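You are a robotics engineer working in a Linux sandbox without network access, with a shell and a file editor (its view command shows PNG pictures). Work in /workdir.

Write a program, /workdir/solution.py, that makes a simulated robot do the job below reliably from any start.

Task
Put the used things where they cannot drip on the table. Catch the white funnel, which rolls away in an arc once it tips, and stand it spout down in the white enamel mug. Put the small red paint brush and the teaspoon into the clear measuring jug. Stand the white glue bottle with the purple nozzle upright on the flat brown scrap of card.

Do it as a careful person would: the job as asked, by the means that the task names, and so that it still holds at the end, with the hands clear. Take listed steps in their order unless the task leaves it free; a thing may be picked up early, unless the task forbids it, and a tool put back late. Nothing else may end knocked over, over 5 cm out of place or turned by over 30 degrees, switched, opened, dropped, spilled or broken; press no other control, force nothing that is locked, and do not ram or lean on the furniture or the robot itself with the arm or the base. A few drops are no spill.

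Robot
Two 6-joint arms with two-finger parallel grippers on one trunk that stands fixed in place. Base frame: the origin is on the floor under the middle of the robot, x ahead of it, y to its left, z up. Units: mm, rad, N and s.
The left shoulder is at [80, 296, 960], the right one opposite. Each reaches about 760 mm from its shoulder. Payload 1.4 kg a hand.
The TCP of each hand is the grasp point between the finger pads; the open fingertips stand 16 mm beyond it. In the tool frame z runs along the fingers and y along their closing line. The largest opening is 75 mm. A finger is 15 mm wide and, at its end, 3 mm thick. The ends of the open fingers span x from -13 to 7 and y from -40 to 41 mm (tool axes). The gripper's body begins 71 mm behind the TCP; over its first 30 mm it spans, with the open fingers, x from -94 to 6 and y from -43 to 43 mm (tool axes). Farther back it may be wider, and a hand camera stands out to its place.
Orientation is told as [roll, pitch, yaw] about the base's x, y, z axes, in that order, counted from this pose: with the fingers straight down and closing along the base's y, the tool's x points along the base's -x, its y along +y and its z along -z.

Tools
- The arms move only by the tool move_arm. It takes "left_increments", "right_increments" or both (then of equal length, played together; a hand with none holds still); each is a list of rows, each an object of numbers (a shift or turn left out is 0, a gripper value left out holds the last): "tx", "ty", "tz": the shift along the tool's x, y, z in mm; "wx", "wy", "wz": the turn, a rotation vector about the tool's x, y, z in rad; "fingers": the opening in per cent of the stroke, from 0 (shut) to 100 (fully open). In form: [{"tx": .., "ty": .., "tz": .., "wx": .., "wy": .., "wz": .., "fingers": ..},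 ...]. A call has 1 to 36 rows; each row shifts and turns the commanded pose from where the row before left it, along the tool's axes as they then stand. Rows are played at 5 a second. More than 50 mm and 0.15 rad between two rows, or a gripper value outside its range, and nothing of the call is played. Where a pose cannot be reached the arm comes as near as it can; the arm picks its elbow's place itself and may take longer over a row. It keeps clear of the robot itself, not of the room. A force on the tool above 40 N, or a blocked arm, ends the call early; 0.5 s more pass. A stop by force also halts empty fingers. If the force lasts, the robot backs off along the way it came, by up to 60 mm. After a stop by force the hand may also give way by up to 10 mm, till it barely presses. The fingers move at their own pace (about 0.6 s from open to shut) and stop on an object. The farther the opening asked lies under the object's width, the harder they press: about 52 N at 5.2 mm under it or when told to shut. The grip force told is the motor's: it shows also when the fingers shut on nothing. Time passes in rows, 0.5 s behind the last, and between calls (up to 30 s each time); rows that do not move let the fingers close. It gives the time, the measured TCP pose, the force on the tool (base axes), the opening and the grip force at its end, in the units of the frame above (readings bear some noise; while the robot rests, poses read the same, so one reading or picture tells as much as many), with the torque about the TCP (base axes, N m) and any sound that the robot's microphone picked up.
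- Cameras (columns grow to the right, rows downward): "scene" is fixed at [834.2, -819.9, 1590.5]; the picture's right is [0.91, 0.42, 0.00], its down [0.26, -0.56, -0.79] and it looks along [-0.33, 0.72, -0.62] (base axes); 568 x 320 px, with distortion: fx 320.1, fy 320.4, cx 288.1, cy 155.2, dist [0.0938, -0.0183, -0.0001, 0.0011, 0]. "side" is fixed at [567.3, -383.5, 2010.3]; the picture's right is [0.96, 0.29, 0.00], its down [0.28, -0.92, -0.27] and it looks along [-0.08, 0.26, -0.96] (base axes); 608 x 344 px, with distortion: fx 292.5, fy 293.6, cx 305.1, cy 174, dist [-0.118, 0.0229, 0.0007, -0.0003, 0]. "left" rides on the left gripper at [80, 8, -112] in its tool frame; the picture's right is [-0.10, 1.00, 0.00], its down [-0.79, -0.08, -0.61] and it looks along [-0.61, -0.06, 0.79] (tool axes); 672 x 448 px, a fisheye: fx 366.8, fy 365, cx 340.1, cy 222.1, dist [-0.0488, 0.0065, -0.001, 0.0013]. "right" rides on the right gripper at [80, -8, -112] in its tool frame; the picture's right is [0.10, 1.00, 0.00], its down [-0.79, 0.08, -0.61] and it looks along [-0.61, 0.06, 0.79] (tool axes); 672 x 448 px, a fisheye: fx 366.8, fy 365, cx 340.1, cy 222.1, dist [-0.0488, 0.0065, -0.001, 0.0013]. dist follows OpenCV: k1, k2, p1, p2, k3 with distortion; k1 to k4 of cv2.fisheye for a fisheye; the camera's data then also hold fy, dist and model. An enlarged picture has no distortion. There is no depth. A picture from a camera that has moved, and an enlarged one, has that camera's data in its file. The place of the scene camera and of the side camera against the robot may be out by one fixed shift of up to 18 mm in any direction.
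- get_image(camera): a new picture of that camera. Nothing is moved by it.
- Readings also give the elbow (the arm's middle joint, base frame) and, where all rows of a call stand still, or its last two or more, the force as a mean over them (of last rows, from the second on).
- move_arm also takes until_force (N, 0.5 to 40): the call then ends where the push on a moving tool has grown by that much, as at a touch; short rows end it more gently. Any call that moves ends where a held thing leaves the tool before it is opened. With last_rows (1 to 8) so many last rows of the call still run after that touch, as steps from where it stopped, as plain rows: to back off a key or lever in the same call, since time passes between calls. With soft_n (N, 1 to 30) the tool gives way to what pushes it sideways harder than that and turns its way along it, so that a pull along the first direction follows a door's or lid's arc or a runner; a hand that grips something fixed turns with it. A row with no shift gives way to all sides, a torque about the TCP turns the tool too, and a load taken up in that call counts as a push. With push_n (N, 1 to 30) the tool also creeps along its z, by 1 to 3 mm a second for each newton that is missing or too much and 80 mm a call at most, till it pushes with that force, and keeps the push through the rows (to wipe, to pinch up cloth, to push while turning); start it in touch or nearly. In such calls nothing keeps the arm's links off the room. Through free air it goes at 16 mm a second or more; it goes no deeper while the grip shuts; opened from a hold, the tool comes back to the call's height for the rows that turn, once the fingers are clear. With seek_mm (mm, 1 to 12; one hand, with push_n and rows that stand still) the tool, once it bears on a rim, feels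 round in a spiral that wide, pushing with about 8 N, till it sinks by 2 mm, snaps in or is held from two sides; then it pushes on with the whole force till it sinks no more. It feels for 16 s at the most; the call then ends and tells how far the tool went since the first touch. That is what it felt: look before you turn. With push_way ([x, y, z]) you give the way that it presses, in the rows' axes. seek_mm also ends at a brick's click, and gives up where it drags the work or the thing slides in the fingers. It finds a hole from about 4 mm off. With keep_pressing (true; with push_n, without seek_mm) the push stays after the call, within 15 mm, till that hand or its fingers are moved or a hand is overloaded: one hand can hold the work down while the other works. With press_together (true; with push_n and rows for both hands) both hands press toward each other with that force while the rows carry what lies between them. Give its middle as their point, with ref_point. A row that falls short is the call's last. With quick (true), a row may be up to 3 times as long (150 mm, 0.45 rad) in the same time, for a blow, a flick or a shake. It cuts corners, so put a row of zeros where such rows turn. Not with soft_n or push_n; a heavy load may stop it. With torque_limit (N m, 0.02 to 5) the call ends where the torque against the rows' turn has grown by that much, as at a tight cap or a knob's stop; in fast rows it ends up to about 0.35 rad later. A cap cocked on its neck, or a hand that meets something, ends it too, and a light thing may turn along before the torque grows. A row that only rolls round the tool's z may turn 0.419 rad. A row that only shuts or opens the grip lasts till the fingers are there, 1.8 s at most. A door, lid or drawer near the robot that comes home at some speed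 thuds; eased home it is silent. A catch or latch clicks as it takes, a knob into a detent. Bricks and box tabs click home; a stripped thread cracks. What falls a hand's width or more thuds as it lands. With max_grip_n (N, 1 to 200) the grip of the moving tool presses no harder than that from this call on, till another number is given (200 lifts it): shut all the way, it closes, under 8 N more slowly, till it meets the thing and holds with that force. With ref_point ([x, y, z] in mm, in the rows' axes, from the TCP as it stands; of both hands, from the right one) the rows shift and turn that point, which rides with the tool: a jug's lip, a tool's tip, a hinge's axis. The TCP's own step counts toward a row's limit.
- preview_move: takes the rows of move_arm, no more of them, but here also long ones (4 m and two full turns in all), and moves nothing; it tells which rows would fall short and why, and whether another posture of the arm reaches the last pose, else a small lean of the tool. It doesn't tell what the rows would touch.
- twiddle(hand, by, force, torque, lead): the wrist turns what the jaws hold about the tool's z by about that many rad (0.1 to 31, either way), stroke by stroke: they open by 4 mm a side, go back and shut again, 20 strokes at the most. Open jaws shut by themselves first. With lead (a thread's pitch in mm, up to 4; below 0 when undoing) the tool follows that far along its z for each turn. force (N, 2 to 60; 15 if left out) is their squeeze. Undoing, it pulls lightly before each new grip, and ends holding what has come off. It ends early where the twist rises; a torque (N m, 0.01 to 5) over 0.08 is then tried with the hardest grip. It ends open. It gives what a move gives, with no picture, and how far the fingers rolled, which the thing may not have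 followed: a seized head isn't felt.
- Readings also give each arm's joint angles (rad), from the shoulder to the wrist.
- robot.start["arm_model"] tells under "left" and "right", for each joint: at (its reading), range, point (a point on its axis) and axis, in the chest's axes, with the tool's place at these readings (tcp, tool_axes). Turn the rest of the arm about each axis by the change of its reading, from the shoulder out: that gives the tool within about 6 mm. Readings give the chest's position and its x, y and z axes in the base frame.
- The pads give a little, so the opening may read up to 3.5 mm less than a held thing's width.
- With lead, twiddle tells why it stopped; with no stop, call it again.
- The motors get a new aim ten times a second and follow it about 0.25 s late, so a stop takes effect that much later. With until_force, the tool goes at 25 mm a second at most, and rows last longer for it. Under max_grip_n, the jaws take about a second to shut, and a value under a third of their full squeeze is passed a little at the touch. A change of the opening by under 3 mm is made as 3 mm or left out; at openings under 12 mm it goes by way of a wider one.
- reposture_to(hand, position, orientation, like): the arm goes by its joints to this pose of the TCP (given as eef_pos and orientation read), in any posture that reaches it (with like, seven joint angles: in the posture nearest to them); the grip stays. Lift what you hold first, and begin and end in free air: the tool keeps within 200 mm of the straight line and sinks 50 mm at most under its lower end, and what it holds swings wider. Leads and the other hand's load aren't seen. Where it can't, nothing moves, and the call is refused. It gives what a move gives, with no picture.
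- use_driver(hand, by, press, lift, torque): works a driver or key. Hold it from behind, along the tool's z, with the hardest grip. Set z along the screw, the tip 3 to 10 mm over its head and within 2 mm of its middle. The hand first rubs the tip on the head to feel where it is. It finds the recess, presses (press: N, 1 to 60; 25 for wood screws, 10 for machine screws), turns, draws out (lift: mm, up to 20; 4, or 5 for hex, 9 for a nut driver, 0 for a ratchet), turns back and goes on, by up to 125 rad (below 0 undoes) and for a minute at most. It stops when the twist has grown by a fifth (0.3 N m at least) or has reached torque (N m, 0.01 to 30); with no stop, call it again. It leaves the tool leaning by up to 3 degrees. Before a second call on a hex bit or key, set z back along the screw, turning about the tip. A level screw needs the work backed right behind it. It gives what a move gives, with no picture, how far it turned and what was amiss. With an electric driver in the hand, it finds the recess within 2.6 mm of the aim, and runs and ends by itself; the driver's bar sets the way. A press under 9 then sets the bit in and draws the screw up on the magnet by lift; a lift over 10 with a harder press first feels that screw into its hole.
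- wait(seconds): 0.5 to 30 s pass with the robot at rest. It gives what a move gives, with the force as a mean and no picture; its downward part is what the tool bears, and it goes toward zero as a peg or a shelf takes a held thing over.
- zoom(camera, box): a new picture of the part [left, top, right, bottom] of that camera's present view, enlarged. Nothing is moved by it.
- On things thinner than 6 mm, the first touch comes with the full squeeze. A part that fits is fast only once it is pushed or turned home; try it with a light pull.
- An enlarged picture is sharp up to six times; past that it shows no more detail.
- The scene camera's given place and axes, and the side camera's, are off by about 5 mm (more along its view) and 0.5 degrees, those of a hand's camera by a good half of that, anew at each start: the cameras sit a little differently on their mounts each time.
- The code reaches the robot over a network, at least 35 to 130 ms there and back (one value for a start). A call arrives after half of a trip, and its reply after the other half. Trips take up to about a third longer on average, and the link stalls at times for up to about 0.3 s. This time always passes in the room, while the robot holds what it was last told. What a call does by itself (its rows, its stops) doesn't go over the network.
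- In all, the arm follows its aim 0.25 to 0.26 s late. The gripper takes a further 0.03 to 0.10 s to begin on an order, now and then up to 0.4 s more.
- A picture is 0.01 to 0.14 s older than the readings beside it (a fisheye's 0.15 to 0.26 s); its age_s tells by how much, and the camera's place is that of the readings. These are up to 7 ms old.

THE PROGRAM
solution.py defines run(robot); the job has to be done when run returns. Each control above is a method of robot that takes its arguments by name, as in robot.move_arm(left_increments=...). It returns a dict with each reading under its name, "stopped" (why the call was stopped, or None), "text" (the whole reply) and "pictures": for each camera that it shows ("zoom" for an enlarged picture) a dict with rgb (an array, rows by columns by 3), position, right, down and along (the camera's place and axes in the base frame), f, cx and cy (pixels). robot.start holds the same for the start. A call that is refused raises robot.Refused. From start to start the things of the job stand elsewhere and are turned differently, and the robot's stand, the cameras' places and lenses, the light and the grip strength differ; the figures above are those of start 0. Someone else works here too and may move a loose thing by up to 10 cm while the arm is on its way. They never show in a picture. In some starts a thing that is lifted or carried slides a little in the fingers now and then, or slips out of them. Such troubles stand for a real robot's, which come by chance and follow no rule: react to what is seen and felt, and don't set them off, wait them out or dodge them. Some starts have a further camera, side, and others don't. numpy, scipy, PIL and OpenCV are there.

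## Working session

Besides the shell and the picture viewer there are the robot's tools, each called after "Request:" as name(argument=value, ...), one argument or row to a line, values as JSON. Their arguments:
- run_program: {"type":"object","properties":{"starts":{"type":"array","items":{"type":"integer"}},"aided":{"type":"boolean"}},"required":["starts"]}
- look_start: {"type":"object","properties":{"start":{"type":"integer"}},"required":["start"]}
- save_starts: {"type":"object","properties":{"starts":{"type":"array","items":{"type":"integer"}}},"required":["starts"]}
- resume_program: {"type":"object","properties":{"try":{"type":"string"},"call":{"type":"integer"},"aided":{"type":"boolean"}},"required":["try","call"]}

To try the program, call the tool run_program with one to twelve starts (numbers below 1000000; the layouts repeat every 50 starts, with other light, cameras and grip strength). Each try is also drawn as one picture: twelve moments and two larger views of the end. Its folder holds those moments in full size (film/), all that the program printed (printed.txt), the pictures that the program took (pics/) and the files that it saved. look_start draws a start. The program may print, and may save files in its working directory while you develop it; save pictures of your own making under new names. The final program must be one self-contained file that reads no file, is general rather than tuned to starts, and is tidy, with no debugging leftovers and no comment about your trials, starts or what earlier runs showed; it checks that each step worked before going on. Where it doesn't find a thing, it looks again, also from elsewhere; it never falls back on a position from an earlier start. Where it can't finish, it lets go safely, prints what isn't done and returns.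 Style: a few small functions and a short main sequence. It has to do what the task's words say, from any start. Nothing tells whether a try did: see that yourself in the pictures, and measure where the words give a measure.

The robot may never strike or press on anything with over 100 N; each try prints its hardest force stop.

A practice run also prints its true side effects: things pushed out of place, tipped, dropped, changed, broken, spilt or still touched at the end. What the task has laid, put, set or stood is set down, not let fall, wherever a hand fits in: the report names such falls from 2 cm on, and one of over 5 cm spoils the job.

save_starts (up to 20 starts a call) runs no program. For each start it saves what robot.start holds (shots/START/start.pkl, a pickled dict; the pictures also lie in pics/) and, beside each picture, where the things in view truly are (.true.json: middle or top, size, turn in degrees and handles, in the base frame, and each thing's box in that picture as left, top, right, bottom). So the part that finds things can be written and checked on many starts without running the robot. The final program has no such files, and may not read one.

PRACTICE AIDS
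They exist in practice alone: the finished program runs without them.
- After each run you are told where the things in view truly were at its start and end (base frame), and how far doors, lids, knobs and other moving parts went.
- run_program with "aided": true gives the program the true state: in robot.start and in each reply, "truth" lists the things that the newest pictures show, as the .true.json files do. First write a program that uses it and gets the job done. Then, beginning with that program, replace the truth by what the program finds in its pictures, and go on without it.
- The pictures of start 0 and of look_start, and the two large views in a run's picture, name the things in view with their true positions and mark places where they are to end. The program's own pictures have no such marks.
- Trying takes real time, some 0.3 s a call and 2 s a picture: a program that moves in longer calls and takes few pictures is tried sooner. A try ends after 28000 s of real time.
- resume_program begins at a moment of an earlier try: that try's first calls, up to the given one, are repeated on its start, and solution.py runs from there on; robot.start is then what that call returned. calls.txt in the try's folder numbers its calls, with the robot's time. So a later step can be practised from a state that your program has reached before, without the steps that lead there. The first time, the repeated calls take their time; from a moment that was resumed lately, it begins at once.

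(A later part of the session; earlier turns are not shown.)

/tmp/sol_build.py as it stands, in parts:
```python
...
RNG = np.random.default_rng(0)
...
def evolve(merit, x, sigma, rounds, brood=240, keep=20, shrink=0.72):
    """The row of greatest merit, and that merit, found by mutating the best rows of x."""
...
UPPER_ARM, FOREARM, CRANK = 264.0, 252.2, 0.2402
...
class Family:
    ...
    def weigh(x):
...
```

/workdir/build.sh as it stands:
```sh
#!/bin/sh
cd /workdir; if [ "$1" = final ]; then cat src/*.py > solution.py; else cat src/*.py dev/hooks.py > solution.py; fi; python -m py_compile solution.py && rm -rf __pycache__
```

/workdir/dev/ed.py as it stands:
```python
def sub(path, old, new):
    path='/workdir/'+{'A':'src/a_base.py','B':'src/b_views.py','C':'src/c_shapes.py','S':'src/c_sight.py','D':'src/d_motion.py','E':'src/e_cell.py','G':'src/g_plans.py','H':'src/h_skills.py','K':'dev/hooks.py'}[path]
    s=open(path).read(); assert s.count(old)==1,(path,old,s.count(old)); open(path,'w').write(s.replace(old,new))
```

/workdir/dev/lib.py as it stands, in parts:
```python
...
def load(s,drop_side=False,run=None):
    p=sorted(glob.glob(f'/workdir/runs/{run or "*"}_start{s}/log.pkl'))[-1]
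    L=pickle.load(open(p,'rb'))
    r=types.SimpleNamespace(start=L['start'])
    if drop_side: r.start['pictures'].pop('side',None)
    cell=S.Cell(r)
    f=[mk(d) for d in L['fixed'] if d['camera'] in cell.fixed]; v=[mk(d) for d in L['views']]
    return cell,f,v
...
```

```bash
cd /workdir/dev; python - <<'E'
from ed import sub
sub('G','''    x = evolve(lambda x: weigh(x)[0], RNG.uniform(size=(2000, count + len(goal.low) + 1)), 0.16, 10, 200)[0]
''','''    x = evolve(lambda x: weigh(x)[0], RNG.uniform(size=(2500, count + len(goal.low) + 1)), 0.18, 20, 160, 16, 0.83)[0]
''')
sub('A','def evolve(merit, x, sigma, rounds, brood=240, keep=20, shrink=0.72):','def evolve(merit, x, sigma, rounds, brood, keep, shrink):')
sub('S','sigma / 3, 7, 60, 8)[0]','sigma / 3, 7, 60, 8, 0.72)[0]')
E
cd ..; grep -n "evolve(" src/*.py | cut -c1-60; ./build.sh
```

```text
src/a_base.py:88:def evolve(merit, x, sigma, rounds, brood, 
src/c_sight.py:71:        total += evolve(merit, RNG.normal(
src/g_plans.py:174:    x = evolve(lambda x: weigh(x)[0], RNG
```

Request:
run_program(
  starts=[1,7,13,17,22,26,27,31,36,41,45,49],
  aided=true,
)

```text
start 1: the program ran to its end; ended at 909 s after 763 calls; force stops 0; side effects: none; picture: runs/019_start1/film.png
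truly, at the start (base frame, mm): funnel middle [592.0, -31.0, 942.0], turned -2.0 degrees; enamel mug middle [538.0, 203.0, 920.0], turned -17.0 degrees; paint brush middle [426.0, -382.0, 887.0], turned -75.0 degrees; measuring jug middle [647.0, -275.0, 952.0], turned -158.0 degrees; teaspoon middle [481.0, 38.0, 887.0], turned 85.0 degrees; glue bottle middle [494.0, 313.0, 967.0], turned -120.0 degrees; scrap card middle [729.0, 140.0, 881.0], turned -90.0 degrees; sanding block middle [480.0, -600.0, 895.0], turned -90.0 degrees
truly, at the end (base frame, mm): funnel middle [531.0, 202.0, 946.0], turned -23.0 degrees; enamel mug middle [538.0, 203.0, 920.0], turned -17.0 degrees; paint brush middle [695.0, -271.0, 969.0], turned -178.0 degrees; measuring jug middle [647.0, -276.0, 952.0], turned -159.0 degrees; teaspoon middle [656.0, -279.0, 941.0], turned 179.0 degrees; glue bottle middle [749.0, 145.0, 970.0], turned -170.0 degrees; scrap card middle [748.0, 142.0, 881.0], turned -87.0 degrees; sanding block middle [480.0, -600.0, 895.0], turned -90.0 degrees
truly, parts that move: cooler latch turns from 0 (shut) to 90 (open) degrees: -0 at the start, -0 to -0 on the way, -0 at the end; tool case clasp turns from 0 (shut) to 75 (open) degrees: 0 at the start, 0 to 0 on the way, 0 at the end; plain end carrying handle turns from 0 (shut) to 168 (open) degrees: -0 at the start, -0 to -0 on the way, -0 at the end; cooler lid turns from 0 (shut) to 100 (open) degrees: -0 at the start, -0 to -0 on the way, -0 at the end; drain end carrying handle turns from 0 (shut) to 168 (open) degrees: -0 at the start, -0 to -0 on the way, -0 at the end
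brush: the right arm stopped: stopped in row 9 (right hand): the held thing left the tool; the commanded pose is now the measured one
bottle: the left arm stopped: stopped in row 7 (left hand): the held thing left the tool; the commanded pose is now the measured one
bottle: the left arm stopped: stopped in row 12 (left hand): the held thing left the tool; the commanded pose is now the measured one
bottle: something is in the way of the left arm

start 7: the program did not end by itself; ended at 83 s after 55 calls; force stops 0; side effects: none; picture: runs/019_start7/film.png
truly, at the start (base frame, mm): funnel middle [601.0, -27.0, 942.0], turned 3.0 degrees; enamel mug middle [597.0, 279.0, 920.0], turned 155.0 degrees; paint brush middle [475.0, -468.0, 887.0], turned -9.0 degrees; measuring jug middle [589.0, -234.0, 952.0], turned 160.0 degrees; teaspoon middle [422.0, -29.0, 887.0], turned -99.0 degrees; glue bottle middle [424.0, 316.0, 967.0], turned -33.0 degrees; scrap card middle [729.0, 90.0, 881.0], turned -90.0 degrees; sanding block middle [480.0, -650.0, 895.0], turned -90.0 degrees
truly, at the end (base frame, mm): funnel middle [601.0, -27.0, 942.0], turned 3.0 degrees; enamel mug middle [597.0, 279.0, 920.0], turned 155.0 degrees; paint brush middle [475.0, -468.0, 887.0], turned -9.0 degrees; measuring jug middle [589.0, -234.0, 952.0], turned 160.0 degrees; teaspoon middle [422.0, -29.0, 887.0], turned -99.0 degrees; glue bottle middle [424.0, 316.0, 967.0], turned -33.0 degrees; scrap card middle [729.0, 90.0, 881.0], turned -90.0 degrees
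truly, parts that move: cooler latch turns from 0 (shut) to 90 (open) degrees: -0 at the start, -0 to -0 on the way, -0 at the end; tool case clasp turns from 0 (shut) to 75 (open) degrees: 0 at the start, 0 to 0 on the way, 0 at the end; plain end carrying handle turns from 0 (shut) to 168 (open) degrees: -0 at the start, -0 to -0 on the way, -0 at the end; tool case lid turns from 0 (shut) to 105 (open) degrees: -0 at the start, -0 to -0 on the way, -0 at the end

start 13: the program ran to its end; ended at 506 s after 469 calls; force stops 0; side effects: none; picture: runs/019_start13/film.png
truly, at the start (base frame, mm): funnel middle [576.0, 73.0, 942.0], turned -169.0 degrees; enamel mug middle [573.0, 238.0, 920.0], turned 19.0 degrees; paint brush middle [442.0, -291.0, 887.0], turned 44.0 degrees; measuring jug middle [677.0, -280.0, 952.0], turned 138.0 degrees; teaspoon middle [539.0, -92.0, 887.0], turned -60.0 degrees; glue bottle middle [414.0, 223.0, 967.0], turned -15.0 degrees; scrap card middle [729.0, 90.0, 881.0], turned -90.0 degrees; sanding block middle [480.0, -650.0, 895.0], turned -90.0 degrees
truly, at the end (base frame, mm): funnel middle [550.0, 227.0, 946.0], turned -144.0 degrees; enamel mug middle [573.0, 238.0, 920.0], turned 19.0 degrees; paint brush middle [719.0, -291.0, 969.0], turned 179.0 degrees; measuring jug middle [676.0, -280.0, 952.0], turned 138.0 degrees; teaspoon middle [687.0, -278.0, 937.0], turned -165.0 degrees; glue bottle middle [731.0, 92.0, 970.0], turned -8.0 degrees; scrap card middle [729.0, 90.0, 881.0], turned -90.0 degrees; sanding block middle [480.0, -650.0, 895.0], turned -90.0 degrees
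truly, parts that move: cooler latch turns from 0 (shut) to 90 (open) degrees: -0 at the start, -0 to -0 on the way, -0 at the end; tool case clasp turns from 0 (shut) to 75 (open) degrees: 0 at the start, 0 to 0 on the way, 0 at the end; plain end carrying handle turns from 0 (shut) to 168 (open) degrees: -0 at the start, -0 to -0 on the way, -0 at the end; tool case lid turns from 0 (shut) to 105 (open) degrees: -0 at the start, -0 to -0 on the way, -0 at the end; cooler lid turns from 0 (shut) to 100 (open) degrees: -0 at the start, -0 to -0 on the way, -0 at the end; drain end carrying handle turns from 0 (shut) to 168 (open) degrees: -0 at the start, -0 to -0 on the way, -0 at the end

start 17: the program ran to its end; ended at 620 s after 594 calls; force stops 5, the hardest at 40 N; side effects: none; picture: runs/019_start17/film.png
truly, at the start (base frame, mm): funnel middle [555.0, -49.0, 942.0], turned 91.0 degrees; enamel mug middle [600.0, 209.0, 920.0], turned 1.0 degrees; paint brush middle [445.0, -242.0, 887.0], turned 147.0 degrees; measuring jug middle [709.0, -276.0, 952.0], turned -93.0 degrees; teaspoon middle [414.0, -58.0, 887.0], turned 76.0 degrees; glue bottle middle [430.0, 332.0, 967.0], turned -62.0 degrees; scrap card middle [729.0, 90.0, 881.0], turned -90.0 degrees; sanding block middle [480.0, -650.0, 895.0], turned -90.0 degrees
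truly, at the end (base frame, mm): funnel middle [573.0, 207.0, 947.0], turned -143.0 degrees; enamel mug middle [600.0, 209.0, 920.0], turned 1.0 degrees; paint brush middle [731.0, -261.0, 966.0], turned 177.0 degrees; measuring jug middle [704.0, -275.0, 952.0], turned -97.0 degrees; teaspoon middle [706.0, -276.0, 939.0], turned 159.0 degrees; glue bottle middle [497.0, 451.0, 967.0], turned -130.0 degrees; scrap card middle [729.0, 90.0, 881.0], turned -90.0 degrees
truly, parts that move: cooler latch turns from 0 (shut) to 90 (open) degrees: -0 at the start, -0 to -0 on the way, -0 at the end; tool case clasp turns from 0 (shut) to 75 (open) degrees: 0 at the start, 0 to 0 on the way, 0 at the end; plain end carrying handle turns from 0 (shut) to 168 (open) degrees: -0 at the start, -0 to -0 on the way, -0 at the end; tool case lid turns from 0 (shut) to 105 (open) degrees: -0 at the start, -0 to -0 on the way, -0 at the end; drain end carrying handle turns from 0 (shut) to 168 (open) degrees: -0 at the start, -0 to -0 on the way, -0 at the end; cooler lid turns from 0 (shut) to 100 (open) degrees: -0 at the start, -0 to -0 on the way, -0 at the end
brush: the brush has moved
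bottle: the left arm stopped: stopped in row 16 (left hand): the arm was blocked; the commanded pose is now the measured one
bottle: the left arm stopped: stopped in row 10 (left hand): the force on the tool passed its limit at 40 N (the readings are from after the stop); the commanded pose is now the measured one
bottle: the left arm stopped: stopped in row 3 (left hand): the force on the tool passed its limit at 40 N (the readings are from after the stop); the commanded pose is now the measured one
bottle: the left arm stopped: stopped in row 2 (left hand): the force on the tool passed its limit at 40 N (the readings are from after the stop); the commanded pose is now the measured one
bottle: the left arm stopped: stopped in row 3 (left hand): the arm was blocked; the commanded pose is now the measured one
bottle: the left arm stopped: stopped in row 6 (left hand): the arm was blocked; the commanded pose is now the measured one
bottle: the left arm stopped: stopped in row 14 (left hand): the force on the tool passed its limit at 40 N (the readings are from after the stop); the commanded pose is now the measured one
bottle: the left arm stopped: stopped in row 1 (left hand): the arm was blocked; the commanded pose is now the measured one
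bottle: the left arm stopped: stopped in row 3 (left hand): the arm was blocked; the commanded pose is now the measured one
bottle: the left arm stopped: stopped in row 1 (left hand): the arm was blocked; the commanded pose is now the measured one
bottle: the left arm stopped: stopped in row 23 (left hand): the arm was blocked; the commanded pose is now the measured one
Not done: the bottle is not in its place.

start 22: the program ran to its end; ended at 598 s after 522 calls; force stops 1, the hardest at 40 N; side effects: none; picture: runs/019_start22/film.png
truly, at the start (base frame, mm): funnel middle [596.0, 83.0, 942.0], turned -30.0 degrees; enamel mug middle [625.0, 317.0, 920.0], turned 149.0 degrees; paint brush middle [451.0, -278.0, 887.0], turned 126.0 degrees; measuring jug middle [713.0, -337.0, 952.0], turned 119.0 degrees; teaspoon middle [455.0, -95.0, 887.0], turned 51.0 degrees; glue bottle middle [487.0, 213.0, 967.0], turned -26.0 degrees; scrap card middle [729.0, 40.0, 881.0], turned -90.0 degrees; sanding block middle [480.0, -700.0, 895.0], turned -90.0 degrees
truly, at the end (base frame, mm): funnel middle [645.0, 303.0, 946.0], turned -42.0 degrees; enamel mug middle [625.0, 317.0, 920.0], turned 149.0 degrees; paint brush middle [747.0, -364.0, 970.0], turned -178.0 degrees; measuring jug middle [707.0, -337.0, 952.0], turned 114.0 degrees; teaspoon middle [721.0, -353.0, 948.0], turned 172.0 degrees; glue bottle middle [730.0, 40.0, 970.0], turned -13.0 degrees; scrap card middle [729.0, 40.0, 881.0], turned -90.0 degrees
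truly, parts that move: cooler latch turns from 0 (shut) to 90 (open) degrees: -0 at the start, -0 to -0 on the way, -0 at the end; tool case lid turns from 0 (shut) to 105 (open) degrees: -0 at the start, -0 to -0 on the way, -0 at the end; tool case clasp turns from 0 (shut) to 75 (open) degrees: 0 at the start, 0 to 0 on the way, 0 at the end; plain end carrying handle turns from 0 (shut) to 168 (open) degrees: -0 at the start, -0 to -0 on the way, -0 at the end; cooler lid turns from 0 (shut) to 100 (open) degrees: -0 at the start, -0 to -0 on the way, -0 at the end; drain end carrying handle turns from 0 (shut) to 168 (open) degrees: -0 at the start, -0 to -0 on the way, -0 at the end
brush: the brush has moved
spoon: the right arm stopped: stopped in row 3 (right hand): the force on the tool passed its limit at 40 N (the readings are from after the stop); the commanded pose is now the measured one

start 26: the program ran to its end; ended at 1149 s after 946 calls; force stops 0; side effects: none; picture: runs/019_start26/film.png
truly, at the start (base frame, mm): funnel middle [530.0, 140.0, 942.0], turned 90.0 degrees; enamel mug middle [535.0, 295.0, 920.0], turned 94.0 degrees; paint brush middle [399.0, -259.0, 887.0], turned 98.0 degrees; measuring jug middle [559.0, -182.0, 952.0], turned 0.0 degrees; teaspoon middle [526.0, 31.0, 887.0], turned 171.0 degrees; glue bottle middle [395.0, 237.0, 967.0], turned 89.0 degrees; scrap card middle [679.0, 190.0, 881.0], turned -90.0 degrees; sanding block middle [430.0, -550.0, 895.0], turned -90.0 degrees
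truly, at the end (base frame, mm): funnel middle [551.0, 274.0, 946.0], turned -22.0 degrees; enamel mug middle [535.0, 295.0, 920.0], turned 94.0 degrees; paint brush middle [583.0, -183.0, 971.0], turned 179.0 degrees; measuring jug middle [559.0, -182.0, 952.0], turned 0.0 degrees; teaspoon middle [429.0, -101.0, 887.0], turned 125.0 degrees; glue bottle middle [679.0, 196.0, 970.0], turned 86.0 degrees; scrap card middle [679.0, 190.0, 881.0], turned -90.0 degrees; sanding block middle [430.0, -550.0, 895.0], turned -90.0 degrees
truly, parts that move: cooler latch turns from 0 (shut) to 90 (open) degrees: -0 at the start, -0 to -0 on the way, -0 at the end; tool case clasp turns from 0 (shut) to 75 (open) degrees: 0 at the start, 0 to 0 on the way, 0 at the end; cooler lid turns from 0 (shut) to 100 (open) degrees: -0 at the start, -0 to -0 on the way, -0 at the end; drain end carrying handle turns from 0 (shut) to 168 (open) degrees: -0 at the start, -0 to -0 on the way, -0 at the end
spoon: the left arm stopped: stopped in row 7 (left hand): the held thing left the tool; the commanded pose is now the measured one
spoon: the right arm stopped: stopped in row 4 (right hand): the held thing left the tool; the commanded pose is now the measured one
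Not done: the spoon is not in its place.

start 27: the program ran to its end; ended at 637 s after 499 calls; force stops 0; side effects: none; picture: runs/019_start27/film.png
truly, at the start (base frame, mm): funnel middle [559.0, -40.0, 942.0], turned 64.0 degrees; enamel mug middle [540.0, 168.0, 920.0], turned -36.0 degrees; paint brush middle [417.0, -532.0, 887.0], turned -108.0 degrees; measuring jug middle [634.0, -416.0, 952.0], turned 51.0 degrees; teaspoon middle [565.0, -237.0, 887.0], turned -24.0 degrees; glue bottle middle [418.0, 59.0, 967.0], turned -6.0 degrees; scrap card middle [729.0, -60.0, 881.0], turned -90.0 degrees
truly, at the end (base frame, mm): funnel middle [532.0, 173.0, 946.0], turned -66.0 degrees; enamel mug middle [540.0, 168.0, 920.0], turned -36.0 degrees; paint brush middle [654.0, -422.0, 970.0], turned -168.0 degrees; measuring jug middle [627.0, -419.0, 952.0], turned 58.0 degrees; teaspoon middle [631.0, -451.0, 940.0], turned -161.0 degrees; glue bottle middle [731.0, -59.0, 970.0], turned 10.0 degrees; scrap card middle [729.0, -60.0, 881.0], turned -90.0 degrees
truly, parts that move: cooler latch turns from 0 (shut) to 90 (open) degrees: -0 at the start, -0 to -0 on the way, -0 at the end; tool case clasp turns from 0 (shut) to 75 (open) degrees: 0 at the start, 0 to 0 on the way, 0 at the end; tool case lid turns from 0 (shut) to 105 (open) degrees: -0 at the start, -0 to -0 on the way, -0 at the end; plain end carrying handle turns from 0 (shut) to 168 (open) degrees: -0 at the start, -0 to -0 on the way, -0 at the end; cooler lid turns from 0 (shut) to 100 (open) degrees: -0 at the start, -0 to -0 on the way, -0 at the end; drain end carrying handle turns from 0 (shut) to 168 (open) degrees: -0 at the start,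 -0 to -0 on the way, -0 at the end
spoon: the fingers missed the spoon

start 31: the simulator could not run this start; take another

start 36: the simulator could not run this start; take another

start 41: the program ran to its end; ended at 752 s after 537 calls; force stops 0; side effects: none; picture: runs/019_start41/film.png
truly, at the start (base frame, mm): funnel middle [602.0, 156.0, 942.0], turned -153.0 degrees; enamel mug middle [635.0, 372.0, 920.0], turned -132.0 degrees; paint brush middle [440.0, -249.0, 887.0], turned -105.0 degrees; measuring jug middle [682.0, -351.0, 952.0], turned -168.0 degrees; teaspoon middle [597.0, -50.0, 887.0], turned -144.0 degrees; glue bottle middle [432.0, 238.0, 967.0], turned 91.0 degrees; scrap card middle [729.0, 140.0, 881.0], turned -90.0 degrees; sanding block middle [480.0, -600.0, 895.0], turned -90.0 degrees
truly, at the end (base frame, mm): funnel middle [636.0, 390.0, 946.0], turned 138.0 degrees; enamel mug middle [635.0, 372.0, 920.0], turned -132.0 degrees; paint brush middle [732.0, -356.0, 970.0], turned 167.0 degrees; measuring jug middle [681.0, -352.0, 952.0], turned -169.0 degrees; teaspoon middle [702.0, -361.0, 943.0], turned 137.0 degrees; glue bottle middle [726.0, 142.0, 970.0], turned 20.0 degrees; scrap card middle [729.0, 140.0, 881.0], turned -90.0 degrees; sanding block middle [480.0, -600.0, 895.0], turned -90.0 degrees
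truly, parts that move: cooler latch turns from 0 (shut) to 90 (open) degrees: -0 at the start, -0 to -0 on the way, -0 at the end; tool case clasp turns from 0 (shut) to 75 (open) degrees: 0 at the start, 0 to 0 on the way, 0 at the end; plain end carrying handle turns from 0 (shut) to 168 (open) degrees: -0 at the start, -0 to -0 on the way, -0 at the end; cooler lid turns from 0 (shut) to 100 (open) degrees: -0 at the start, -0 to -0 on the way, -0 at the end; tool case lid turns from 0 (shut) to 105 (open) degrees: -0 at the start, -0 to -0 on the way, -0 at the end; drain end carrying handle turns from 0 (shut) to 168 (open) degrees: -0 at the start, -0 to -0 on the way, -0 at the end
spoon: the right arm stopped: stopped in row 4 (right hand): the held thing left the tool; the commanded pose is now the measured one

start 45: the program ran to its end; ended at 600 s after 494 calls; force stops 0; side effects: none; picture: runs/019_start45/film.png
truly, at the start (base frame, mm): funnel middle [540.0, 2.0, 942.0], turned 173.0 degrees; enamel mug middle [590.0, 396.0, 920.0], turned -52.0 degrees; paint brush middle [434.0, -350.0, 887.0], turned -82.0 degrees; measuring jug middle [633.0, -250.0, 952.0], turned -14.0 degrees; teaspoon middle [391.0, 33.0, 887.0], turned 131.0 degrees; glue bottle middle [399.0, 191.0, 967.0], turned 69.0 degrees; scrap card middle [679.0, 140.0, 881.0], turned -90.0 degrees; sanding block middle [430.0, -600.0, 895.0], turned -90.0 degrees
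truly, at the end (base frame, mm): funnel middle [570.0, 422.0, 946.0], turned 135.0 degrees; enamel mug middle [590.0, 396.0, 920.0], turned -52.0 degrees; paint brush middle [655.0, -248.0, 970.0], turned 180.0 degrees; measuring jug middle [633.0, -250.0, 952.0], turned -14.0 degrees; teaspoon middle [623.0, -234.0, 942.0], turned -139.0 degrees; glue bottle middle [680.0, 142.0, 970.0], turned 110.0 degrees; scrap card middle [679.0, 140.0, 881.0], turned -90.0 degrees; sanding block middle [430.0, -600.0, 895.0], turned -90.0 degrees
truly, parts that move: cooler latch turns from 0 (shut) to 90 (open) degrees: -0 at the start, -0 to -0 on the way, -0 at the end; tool case clasp turns from 0 (shut) to 75 (open) degrees: 0 at the start, 0 to 0 on the way, 0 at the end; plain end carrying handle turns from 0 (shut) to 168 (open) degrees: -0 at the start, -0 to -0 on the way, -0 at the end; tool case lid turns from 0 (shut) to 105 (open) degrees: -0 at the start, -0 to -0 on the way, -0 at the end; cooler lid turns from 0 (shut) to 100 (open) degrees: -0 at the start, -0 to -0 on the way, -0 at the end; drain end carrying handle turns from 0 (shut) to 168 (open) degrees: -0 at the start, -0 to -0 on the way, -0 at the end
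spoon: the spoon has moved
bottle: the left arm stopped: stopped in row 7 (left hand): the held thing left the tool; the commanded pose is now the measured one

start 49: the program did not end by itself; ended at 80 s after 50 calls; force stops 0; side effects: none; picture: runs/019_start49/film.png
truly, at the start (base frame, mm): funnel middle [551.0, 37.0, 942.0], turned -35.0 degrees; enamel mug middle [633.0, 249.0, 920.0], turned -24.0 degrees; paint brush middle [480.0, -455.0, 887.0], turned -118.0 degrees; measuring jug middle [733.0, -430.0, 952.0], turned -79.0 degrees; teaspoon middle [581.0, -189.0, 887.0], turned -42.0 degrees; glue bottle middle [407.0, 155.0, 967.0], turned -15.0 degrees; scrap card middle [729.0, 40.0, 881.0], turned -90.0 degrees; sanding block middle [480.0, -700.0, 895.0], turned -90.0 degrees
truly, at the end (base frame, mm): funnel middle [551.0, 37.0, 942.0], turned -35.0 degrees; enamel mug middle [633.0, 249.0, 920.0], turned -24.0 degrees; paint brush middle [480.0, -455.0, 887.0], turned -118.0 degrees; measuring jug middle [733.0, -430.0, 952.0], turned -79.0 degrees; teaspoon middle [581.0, -189.0, 887.0], turned -42.0 degrees; glue bottle middle [407.0, 155.0, 967.0], turned -15.0 degrees; scrap card middle [729.0, 40.0, 881.0], turned -90.0 degrees
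truly, parts that move: cooler latch turns from 0 (shut) to 90 (open) degrees: -0 at the start, -0 to -0 on the way, -0 at the end; tool case clasp turns from 0 (shut) to 75 (open) degrees: 0 at the start, 0 to 0 on the way, 0 at the end; tool case lid turns from 0 (shut) to 105 (open) degrees: -0 at the start, -0 to -0 on the way, -0 at the end; plain end carrying handle turns from 0 (shut) to 168 (open) degrees: -0 at the start, -0 to -0 on the way, -0 at the end
```

```bash
cd /workdir; ls runs/019_start7 runs/019_start49; tail -3 runs/019_start7/log.txt runs/019_start49/log.txt runs/019_start7/printed.txt; tail -3 runs/019_start7/calls.txt | cut -c1-200; dmesg 2>/dev/null | grep -i "oom\|killed" | tail -8; free -m; awk '/DELIVER bottle/{p=1} p' runs/019_start17/log.txt | grep -v "route\|CHOOSE" | cut -c1-200 | head -70
```

```text
runs/019_start49:
calls.txt
film
film.png
log.txt
look001.pkl
pics
printed.txt
solution.py

runs/019_start7:
calls.txt
film
film.png
log.txt
look001.pkl
pics
printed.txt
solution.py
53 76.7 s wait
54 76.8 s get_image
55 82.6 s move_arm
               total        used        free      shared  buff/cache   available
Mem:            3984         387        3178          13         663        3597
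Swap:              0           0           0
 463 1516 DELIVER bottle
 473 1529   look 35 deliver update 18 l [0.1 -2.1 -2.3] r [-4.3 -0.1 3.3]
 473 1529    locate bottle 0.61  moved 0.0 err [-9.4 7.3 0.5] true tilt 0 yaw -62.0 low 0
 473 1529    locate card 0.60  moved 0.0 err [-2.6 16.8 1.4] true tilt 0 yaw -90.0 low 0
 473 1529 PICK_UP bottle
 473 1531  plan bottle left by_body card 23.15 tool z [0.4 -0.8 -0.4] [0.9 -0.1 -0.4] down [726 92.6 883] [0.0 0.0 1.0]
 473 1532  plan bottle left by_cap card 25.97 tool z [0.8 0.6 -0.2] [1.0 0.2 -0.2] down [726 107 883] [0.0 0.0 1.0]
 473 1534  plan bottle right by_cap card 17.62 tool z [0.5 0.8 0.0] [0.9 0.5 0.0] down [719 85.8 883] [0.0 0.0 1.0]
 473 1534 TAKE ('left', 'by_cap', 'card')
 480 1536     fingers l 70 70.30
 485 1542   look 36 take sight 4 l -- r [-4.0 -0.4 2.2]
 485 1542    locate bottle 0.60  moved 1.7 err [-8.5 5.8 0.5] true tilt 0 yaw -62.0 low 0
 485 1542    displ left 0.52 0.57 [-10.6 1.9 5.3]
 487 1542     reach l [0.1 0.5 -1.6] gap 1.7 bias [0.4 0.6 0.7 -1.6 -0.4 0.8]
 489 1550   look 37 take sight 4 l -- r [-4.5 0.3 2.8]
 489 1550    locate bottle 0.64  moved 0.0 err [-8.6 5.8 0.5] true tilt 0 yaw -62.0 low 0
 489 1550    displ left 0.53 0.51 [3.3 3.2 0.9]
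 494 1551     reach l [-1.5 1.0 -2.2] gap 2.9 bias [0.2 0.6 -0.1 -0.3 0.4 0.1]
 495 1552     reach l [1.8 -0.4 -0.7] gap 2.0 bias [0.3 1.0 -0.2 -0.5 -0.1 0.0]
 496 1553     fingers l 0 28.00
 500 1555     reach l [1.1 1.3 2.1] gap 2.7 bias [0.3 -0.8 -1.0 -3.8 0.5 0.0]
 502 1560   look 38 deliver pick_up 4 l -- r [-5.1 -0.0 3.2]
 502 1560    displ right side scene 0.56 0.00 [-0.3 -0.1 -0.1]
 502 1560    hold bottle w 28.00 m 0.52 0.51 change [-0.1 0.6 0.4] [0.3 -0.1 -0.3] err [-7.1 4.4 2.3] true tilt 1 yaw -62.0 low 45 est tilt 1
 502 1560 CARRY bottle
 502 1562  plan bottle left by_cap card 32.00 tool z [0.8 0.6 -0.2] [1.0 0.2 -0.2] down [726 107 883] [0.0 0.0 1.0]
 511 1569 !! TROUBLE in send : the left arm stopped: stopped in row 16 (left hand): the arm was blocked; the commanded pose is now the measured one
 511 1569 DELIVER bottle
 512 1570     fingers l 0 28.00
 512 1570 CARRY bottle
 512 1572  plan bottle left by_cap card 32.00 tool z [1.0 0.2 -0.2] [1.0 0.2 -0.2] down [726 107 883] [0.0 0.0 1.0]
 517 1576     reach l [1.9 -2.4 -12.6] gap 13.0 bias [0.1 0.9 -0.8 0.6 0.5 0.2]
 519 1582   look 39 carry check_way 4 l -- r [-4.2 -0.2 2.7]
 519 1582    displ right side scene 0.42 0.23 [-2.2 1.2 -9.5]
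 519 1582    hold bottle w 28.00 m 0.40 0.40 0.40 0.41 0.37 0.39 0.16 0.12 change [0.9 0.4 0.2] [0.1 -0.1 -0.0] err [0.5 14.3 1.0] true tilt 0 yaw -86.0 low 64 est tilt 1
 519 1582    locate card 0.54  moved 0.7 err [-2.6 17.5 1.4] true tilt 0 yaw -90.0 low 0
 519 1582 SET_DOWN ('left', 'by_cap', 'card')
 523 1584 !! TROUBLE in send : the left arm stopped: stopped in row 10 (left hand): the force on the tool passed its limit at 40 N (the readings are from after the stop); the commanded pose is now the
 525 1586 DELIVER bottle
 525 1586     fingers l 0 27.90
 525 1586 CARRY bottle
 525 1589  plan bottle left by_cap card 32.00 tool z [1.0 0.2 -0.2] [1.0 0.2 -0.2] down [726 107 883] [0.0 0.0 1.0]
 529 1592     reach l [-0.6 -0.1 -1.7] gap 1.8 bias [0.1 3.3 -4.7 3.4 -0.2 -0.5]
 531 1596   look 40 carry check_way 4 l -- r [-4.5 -0.7 3.3]
 531 1596    displ right side scene 0.43 0.22 [-4.9 3.2 -7.1]
 531 1597    hold bottle w 27.90 m 0.43 0.44 0.44 0.45 0.43 0.44 0.19 0.13 change [-0.1 -0.0 -0.2] [0.1 0.0 0.1] err [0.2 12.9 3.8] true tilt 1 yaw -86.0 low 52 est tilt 0
 531 1597    locate card 0.52  moved 0.0 err [-2.6 17.5 1.4] true tilt 0 yaw -90.0 low 0
 531 1597 SET_DOWN ('left', 'by_cap', 'card')
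 534 1598 !! TROUBLE in send : the left arm stopped: stopped in row 3 (left hand): the force on the tool passed its limit at 40 N (the readings are from after the stop); the commanded pose is now the 
 535 1598 DELIVER bottle
 536 1599     fingers l 0 27.90
 536 1599 CARRY bottle
 536 1600  plan bottle left by_cap card 31.98 tool z [1.0 0.2 -0.2] [1.0 0.2 -0.2] down [726 108 883] [0.0 0.0 1.0]
 538 1602 !! TROUBLE in send : the left arm stopped: stopped in row 2 (left hand): the force on the tool passed its limit at 40 N (the readings are from after the stop); the commanded pose is now the 
 538 1602 DELIVER bottle
 538 1602     fingers l 0 27.90
 538 1602 CARRY bottle
 538 1604  plan bottle left by_cap card 31.99 tool z [0.9 0.2 -0.3] [1.0 -0.0 -0.2] down [726 107 883] [0.0 0.0 1.0]
 544 1608 !! TROUBLE in send : the left arm stopped: stopped in row 3 (left hand): the arm was blocked; the commanded pose is now the measured one
 544 1608 DELIVER bottle
 545 1608     fingers l 0 27.90
 545 1608 CARRY bottle
 545 1610  plan bottle left by_cap card 31.99 tool z [1.0 -0.0 -0.2] [1.0 0.2 -0.2] down [726 107 883] [0.0 0.0 1.0]
 548 1613     reach l [0.1 -0.1 -2.6] gap 2.6 bias [-0.2 1.1 -1.7 1.6 0.8 -0.8]
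 551 1617   look 41 carry check_way 4 l -- r [-4.7 -0.2 3.0]
 551 1617    displ right side scene 0.45 0.22 [-5.6 5.2 -8.7]
 551 1617    hold bottle w 27.90 m 0.47 0.47 0.48 0.47 0.46 0.45 0.43 0.40 change [0.7 0.3 -0.4] [0.2 -0.4 0.0] err [-1.8 14.3 1.5] true tilt 3 yaw -86.0 low 39 est tilt 2
 551 1617    locate card 0.53  moved 0.3 err [-2.5 17.2 1.4] true tilt 0 yaw -90.0 low 0
 551 1617 SET_DOWN ('left', 'by_cap', 'card')
 552 1618 !! TROUBLE in send : the left arm stopped: stopped in row 2 (left hand): the force on the tool passed its limit at 40 N (the readings are from after the stop); the commanded pose is now the tail: option used in invalid context -- 3
```

```bash
cd /workdir; awk '/DELIVER spoon/{p=1} /DELIVER bottle/{p=0} p' runs/019_start26/log.txt | grep  "plan \|TROUBLE\|locate spoon\|IN_PLACE\|SET_DOWN" | cut -c1-170 | head -90
```

```text
 281 1246    locate spoon 0.57  moved 0.4 err [-2.4 -0.4 -0.6] true tilt 0 yaw 171.0 low 0
 281 1258  plan spoon left by_handle 50 26.38 tool z [0.7 -0.1 -0.7] [0.3 -0.6 -0.7] down [394 -20.9 888] [0.5 -0.9 0.0]
 281 1264  plan spoon right by_handle 50 22.22 tool z [0.7 -0.1 -0.7] [0.2 0.6 -0.7] down [452 -468 888] [0.4 0.9 0.0]
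 301 1272    locate spoon 0.56  moved 5.2 err [2.3 -2.6 -0.6] true tilt 0 yaw 171.0 low 0
 308 1277    locate spoon 0.55  moved 0.7 err [1.8 -3.3 -0.6] true tilt 0 yaw 171.0 low 0
 322 1292  plan spoon left by_handle 50 31.92 tool z [0.7 -0.1 -0.7] [0.4 -0.6 -0.7] down [394 -19.9 888] [0.5 -0.9 0.0]
 332 1301 SET_DOWN ('left', 'by_handle', None)
 354 1324    locate spoon 0.56  moved 1.5 err [-1.1 3.0 -0.3] true tilt 5 yaw 121.0 low -1
 354 1340  plan spoon left by_handle 50 26.51 tool z [0.3 -0.6 -0.7] [0.3 -0.6 -0.7] down [394 -21.0 888] [0.5 -0.9 0.0]
 354 1346  plan spoon right by_handle 50 24.80 tool z [0.3 -0.4 -0.8] [-0.1 -0.5 -0.8] down [485 -384 888] [-0.3 -0.9 0.0]
 377 1360    locate spoon 0.57  moved 8.9 err [2.1 -5.3 -0.3] true tilt 5 yaw 121.0 low -1
 382 1364    locate spoon 0.63  moved 1.0 err [1.7 -4.4 -0.3] true tilt 5 yaw 121.0 low -1
 394 1377  plan spoon left by_handle 50 31.99 tool z [0.4 -0.6 -0.7] [0.4 -0.6 -0.7] down [394 -20.6 888] [0.5 -0.9 0.0]
 403 1384 SET_DOWN ('left', 'by_handle', None)
 424 1404    locate spoon 0.55  moved 1.7 err [-1.5 3.1 -0.3] true tilt 5 yaw 121.0 low -1
 424 1424  plan spoon left by_handle 50 27.27 tool z [0.3 -0.5 -0.8] [0.3 -0.5 -0.8] down [394 -20.1 888] [0.5 -0.9 0.0]
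 424 1431  plan spoon right by_handle 50 24.53 tool z [0.2 -0.3 -0.9] [-0.1 -0.3 -0.9] down [469 -385 888] [-0.4 -0.9 0.0]
 447 1445    locate spoon 0.57  moved 1.1 err [-2.2 4.0 -0.3] true tilt 5 yaw 121.0 low -1
 452 1450    locate spoon 0.61  moved 7.9 err [1.0 -3.2 -0.3] true tilt 5 yaw 121.0 low -1
 463 1463  plan spoon left by_handle 50 31.91 tool z [0.3 -0.5 -0.8] [0.3 -0.5 -0.8] down [394 -19.9 888] [0.5 -0.9 0.0]
 472 1471 SET_DOWN ('left', 'by_handle', None)
 493 1493    locate spoon 0.56  moved 1.5 err [-1.5 2.7 -0.3] true tilt 5 yaw 121.0 low -1
 493 1503  plan spoon left by_handle 50 25.89 tool z [0.3 -0.6 -0.7] [0.3 -0.6 -0.7] down [394 -19.4 888] [0.5 -0.9 0.0]
 493 1506  plan spoon right by_handle 50 24.70 tool z [0.3 -0.4 -0.8] [-0.1 -0.5 -0.8] down [486 -384 888] [-0.3 -0.9 0.0]
 515 1520    locate spoon 0.57  moved 8.9 err [1.9 -5.6 -0.3] true tilt 5 yaw 121.0 low -1
 520 1527    locate spoon 0.57  moved 0.2 err [2.1 -5.4 -0.3] true tilt 5 yaw 121.0 low -1
 530 1533 !! TROUBLE in send : the left arm stopped: stopped in row 7 (left hand): the held thing left the tool; the commanded pose is now the measured one
 610 1615 IN_PLACE spoon False best 0.55 err [-0.9 2.0 -0.6] true tilt 18 yaw 122.0 low -4 est tilt 90
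 621 1628    locate spoon 0.53  moved 1.9 err [-1.6 3.7 -0.6] true tilt 18 yaw 122.0 low -4
 621 1633  plan spoon right by_handle jug -60.99 tool z [0.5 -0.1 -0.9] [0.7 0.7 -0.2] down [517 -171 916] [0.4 0.2 0.9]
 621 1638  plan spoon left by_handle 50 27.13 tool z [0.3 -0.5 -0.8] [0.3 -0.5 -0.8] down [394 -19.6 888] [0.5 -0.9 0.0]
 621 1641  plan spoon right by_handle 50 26.34 tool z [0.2 -0.3 -0.9] [-0.1 -0.3 -0.9] down [487 -384 888] [-0.3 -0.9 0.0]
 644 1655    locate spoon 0.54  moved 0.0 err [-1.6 3.6 -0.6] true tilt 18 yaw 122.0 low -4
 648 1660    locate spoon 0.55  moved 4.3 err [-0.6 -0.5 -0.6] true tilt 18 yaw 122.0 low -4
 659 1671  plan spoon left by_handle 50 31.62 tool z [0.3 -0.5 -0.8] [0.3 -0.5 -0.8] down [394 -16.7 888] [0.5 -0.9 0.0]
 667 1679 SET_DOWN ('left', 'by_handle', None)
 689 1698    locate spoon 0.53  moved 16.0 err [-3.4 4.1 -0.3] true tilt 18 yaw 138.0 low -4
 689 1707  plan spoon left by_handle 50 27.06 tool z [0.5 -0.5 -0.7] [0.3 -0.6 -0.7] down [394 -20.2 888] [0.5 -0.9 0.0]
 689 1710  plan spoon right by_handle 50 25.62 tool z [0.4 -0.3 -0.9] [-0.1 -0.5 -0.9] down [487 -384 888] [-0.3 -0.9 0.0]
 711 1722    locate spoon 0.55  moved 10.1 err [1.3 -4.8 -0.3] true tilt 18 yaw 138.0 low -4
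 716 1727    locate spoon 0.62  moved 1.1 err [1.0 -3.7 -0.3] true tilt 18 yaw 138.0 low -4
 727 1738  plan spoon left by_handle 50 31.91 tool z [0.5 -0.5 -0.7] [0.3 -0.6 -0.7] down [394 -19.7 888] [0.5 -0.9 0.0]
 735 1744 SET_DOWN ('left', 'by_handle', None)
 756 1761    locate spoon 0.53  moved 0.9 err [-1.4 4.4 -0.3] true tilt 18 yaw 123.0 low -4
 756 1769  plan spoon left by_handle 50 27.11 tool z [0.3 -0.6 -0.7] [0.3 -0.6 -0.7] down [394 -20.3 888] [0.5 -0.9 0.0]
 756 1772  plan spoon right by_handle 50 24.57 tool z [0.3 -0.5 -0.8] [-0.1 -0.5 -0.8] down [486 -384 888] [-0.3 -0.9 0.0]
 777 1784    locate spoon 0.52  moved 1.9 err [-1.6 2.5 -0.3] true tilt 18 yaw 123.0 low -4
 782 1788    locate spoon 0.60  moved 8.2 err [2.1 -4.8 -0.3] true tilt 18 yaw 123.0 low -4
 794 1800  plan spoon left by_handle 50 31.95 tool z [0.4 -0.6 -0.7] [0.3 -0.6 -0.7] down [394 -20.3 888] [0.5 -0.9 0.0]
 802 1806 SET_DOWN ('left', 'by_handle', None)
 823 1824    locate spoon 0.54  moved 14.1 err [-3.3 5.9 -0.3] true tilt 18 yaw 134.0 low -4
 823 1833  plan spoon left by_handle 50 26.17 tool z [0.4 -0.5 -0.7] [0.3 -0.6 -0.7] down [394 -19.8 888] [0.5 -0.9 0.0]
 823 1836  plan spoon right by_handle 50 23.64 tool z [0.4 -0.5 -0.8] [0.3 0.6 -0.8] down [437 -515 888] [0.4 0.9 0.0]
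 844 1849    locate spoon 0.52  moved 2.4 err [-3.5 3.7 -0.3] true tilt 18 yaw 134.0 low -4
 849 1853    locate spoon 0.57  moved 11.0 err [1.9 -5.8 -0.3] true tilt 18 yaw 134.0 low -4
 862 1866  plan spoon left by_handle 50 31.99 tool z [0.4 -0.5 -0.7] [0.3 -0.6 -0.7] down [394 -20.5 888] [0.5 -0.9 0.0]
 870 1873 SET_DOWN ('left', 'by_handle', None)
 891 1892    locate spoon 0.52  moved 5.1 err [-1.9 5.2 -0.3] true tilt 18 yaw 122.0 low -4
 891 1900  plan spoon left by_handle 50 27.10 tool z [0.3 -0.6 -0.7] [0.3 -0.6 -0.7] down [395 -22.1 888] [0.5 -0.9 0.0]
 891 1903  plan spoon right by_handle 50 21.87 tool z [0.3 -0.4 -0.9] [-0.1 -0.5 -0.9] down [499 -383 888] [-0.3 -1.0 0.0]
 913 1915    locate spoon 0.54  moved 10.9 err [2.1 -4.9 -0.3] true tilt 18 yaw 122.0 low -4
 918 1920    locate spoon 0.57  moved 0.6 err [1.5 -5.0 -0.3] true tilt 18 yaw 122.0 low -4
 928 1930  plan spoon left by_handle 50 31.98 tool z [0.4 -0.6 -0.7] [0.4 -0.6 -0.7] down [394 -20.5 888] [0.5 -0.9 0.0]
 936 1937 SET_DOWN ('left', 'by_handle', None)
 957 1954    locate spoon 0.53  moved 2.2 err [-1.3 4.9 -0.3] true tilt 18 yaw 123.0 low -4
 957 1962  plan spoon left by_handle 50 1.40 tool z [0.3 -0.6 -0.7] [0.7 -0.0 -0.7] down [360 -80.8 888] [1.0 0.0 0.0]
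 957 1965  plan spoon right by_handle 50 26.59 tool z [0.2 -0.3 -0.9] [-0.1 -0.3 -0.9] down [488 -384 888] [-0.3 -0.9 0.0]
 980 1978    locate spoon 0.61  moved 3.5 err [-0.4 1.5 -0.3] true tilt 18 yaw 123.0 low -4
 986 1984    locate spoon 0.61  moved 2.3 err [0.0 -0.7 -0.3] true tilt 18 yaw 123.0 low -4
 994 1988 !! TROUBLE in send : the right arm stopped: stopped in row 4 (right hand): the held thing left the tool; the commanded pose is now the measured one
1075 2051 IN_PLACE spoon False best 0.56 err [1.7 -2.8 -0.6] true tilt 5 yaw 125.0 low -1 est tilt 90
```

```bash
cd /workdir/dev; cat > t_q.py <<'E'
from looks import *
import re
for run,ns,h in (('019_start17',(38,39,40,41),'left'),('017_start29',(47,48),'right')):
    for n in ns:
        d=pickle.load(open('/workdir/runs/%s/look%03d.pkl'%(run,n),'rb')); a=d['arms'][h]; print(run,n,a['joints'],'read bend %.2f'%(a['joints'][2]-a['offset'][2]-CRANK),a['pose'][:3,3])
for run in sorted(glob.glob('/workdir/runs/01[89]*')):
    o=[]
    for f in sorted(glob.glob(run+'/look*.pkl')):
        d=pickle.load(open(f,'rb'))
        for h,a in d['arms'].items():
            b=a['joints'][2]-a['offset'][2]-CRANK
            if b<0.55: o.append('%s%s:%.2f'%(f[-6:-4],(a['thing'] or '-')[:2],b))
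    print(run[-10:],*o)
E
python t_q.py; grep -B7 "TROUBLE in send" ../runs/019_start22/log.txt | cut -c1-170; python looks.py 019_start17 39,40 left,right,scene,side bottle
```

```text
019_start17 38 [-0.24 -0.48  2.41 -0.11  0.86 -0.18] read bend 2.17 [ 407.18  337.16 1069.45]
019_start17 39 [-0.42  0.99  0.53  0.22  0.63 -0.11] read bend 0.30 [ 723.41  108.37 1097.31]
019_start17 40 [-0.42  1.02  0.51  0.23  0.62 -0.11] read bend 0.27 [ 725.95  106.53 1085.66]
019_start17 41 [-0.42  1.02  0.52  0.25  0.62 -0.11] read bend 0.29 [ 724.6   106.9  1073.46]
017_start29 47 [ 0.98  0.64  1.62 -0.72 -0.13 -0.  ] read bend 1.38 [ 449.45  211.   1019.45]
017_start29 48 [-0.29  1.12  0.57 -0.16 -0.02 -0.  ] read bend 0.32 [ 778.08 -516.9  1073.76]
018_start1 16br:0.48 48bo:0.35 49bo:0.50
18_start10 09fu:0.54 18br:0.37 38bo:0.30 39bo:0.31
18_start15 17br:0.44 23sp:0.34 30bo:0.31 31bo:0.29
18_start24 09fu:0.51 41bo:0.42 42bo:0.50
18_start29 16br:0.26 21-:0.50 22-:0.46 23sp:0.29 30sp:0.31 37bo:0.42
018_start3 16br:0.31
18_start42 22br:0.35 41bo:0.34 42bo:0.51
018_start8
019_start1 21br:0.29 24-:0.34 25-:0.48 26sp:0.35 33sp:0.34 41-:0.45 42-:0.55 44-:0.53 46bo:0.54 53bo:0.28 54bo:0.19
19_start13 17br:0.28 29sp:0.34 36bo:0.31 37bo:0.39
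19_start17 17-:0.45 18-:0.43 19br:0.29 32sp:0.30 39bo:0.30 40bo:0.27 41bo:0.29 42bo:0.32
19_start22 09fu:0.22 20br:0.33 33sp:0.37 40bo:0.35 41bo:0.43
19_start26
19_start27 19-:0.54 31sp:0.44 38bo:0.37 39bo:0.51
19_start31
19_start36
19_start41 04fu:0.17 09fu:0.29 16br:0.38 21sp:0.46 32sp:0.30 39bo:0.44
19_start45 09fu:0.46 16br:0.29 25sp:0.28
19_start49
019_start7
 467 1448   look 32 carry check_way 5 l [-2.3 1.6 4.2] r --
 467 1448    displ left side scene 0.41 0.40 [-5.5 -3.9 -0.1]
 467 1448    hold spoon w 7.90 m 0.47 0.47 0.48 0.46 0.37 0.32 0.43 0.28 change [-0.2 0.2 -0.1] [-0.1 -0.1 -0.0] err [-11.9 -4.5 2.9] true tilt 91 yaw -46.0 low 168 est t
 467 1448    locate jug 0.62  moved 0.9 err [-7.2 -3.8 1.5] true tilt 0 yaw 116.0 low 0
 467 1448 SET_DOWN ('right', 'by_handle', 'jug')
 470 1450     reach r [-0.6 0.2 1.5] gap 1.6 bias [0.2 1.0 -1.0 0.6 -0.2 0.0]
 476 1453     reach r [-0.3 -2.3 0.3] gap 2.3 bias [-0.2 1.3 -1.7 1.0 0.2 -0.1]
 484 1459 !! TROUBLE in send : the right arm stopped: stopped in row 3 (right hand): the force on the tool passed its limit at 40 N (the readings are from after the stop)
```

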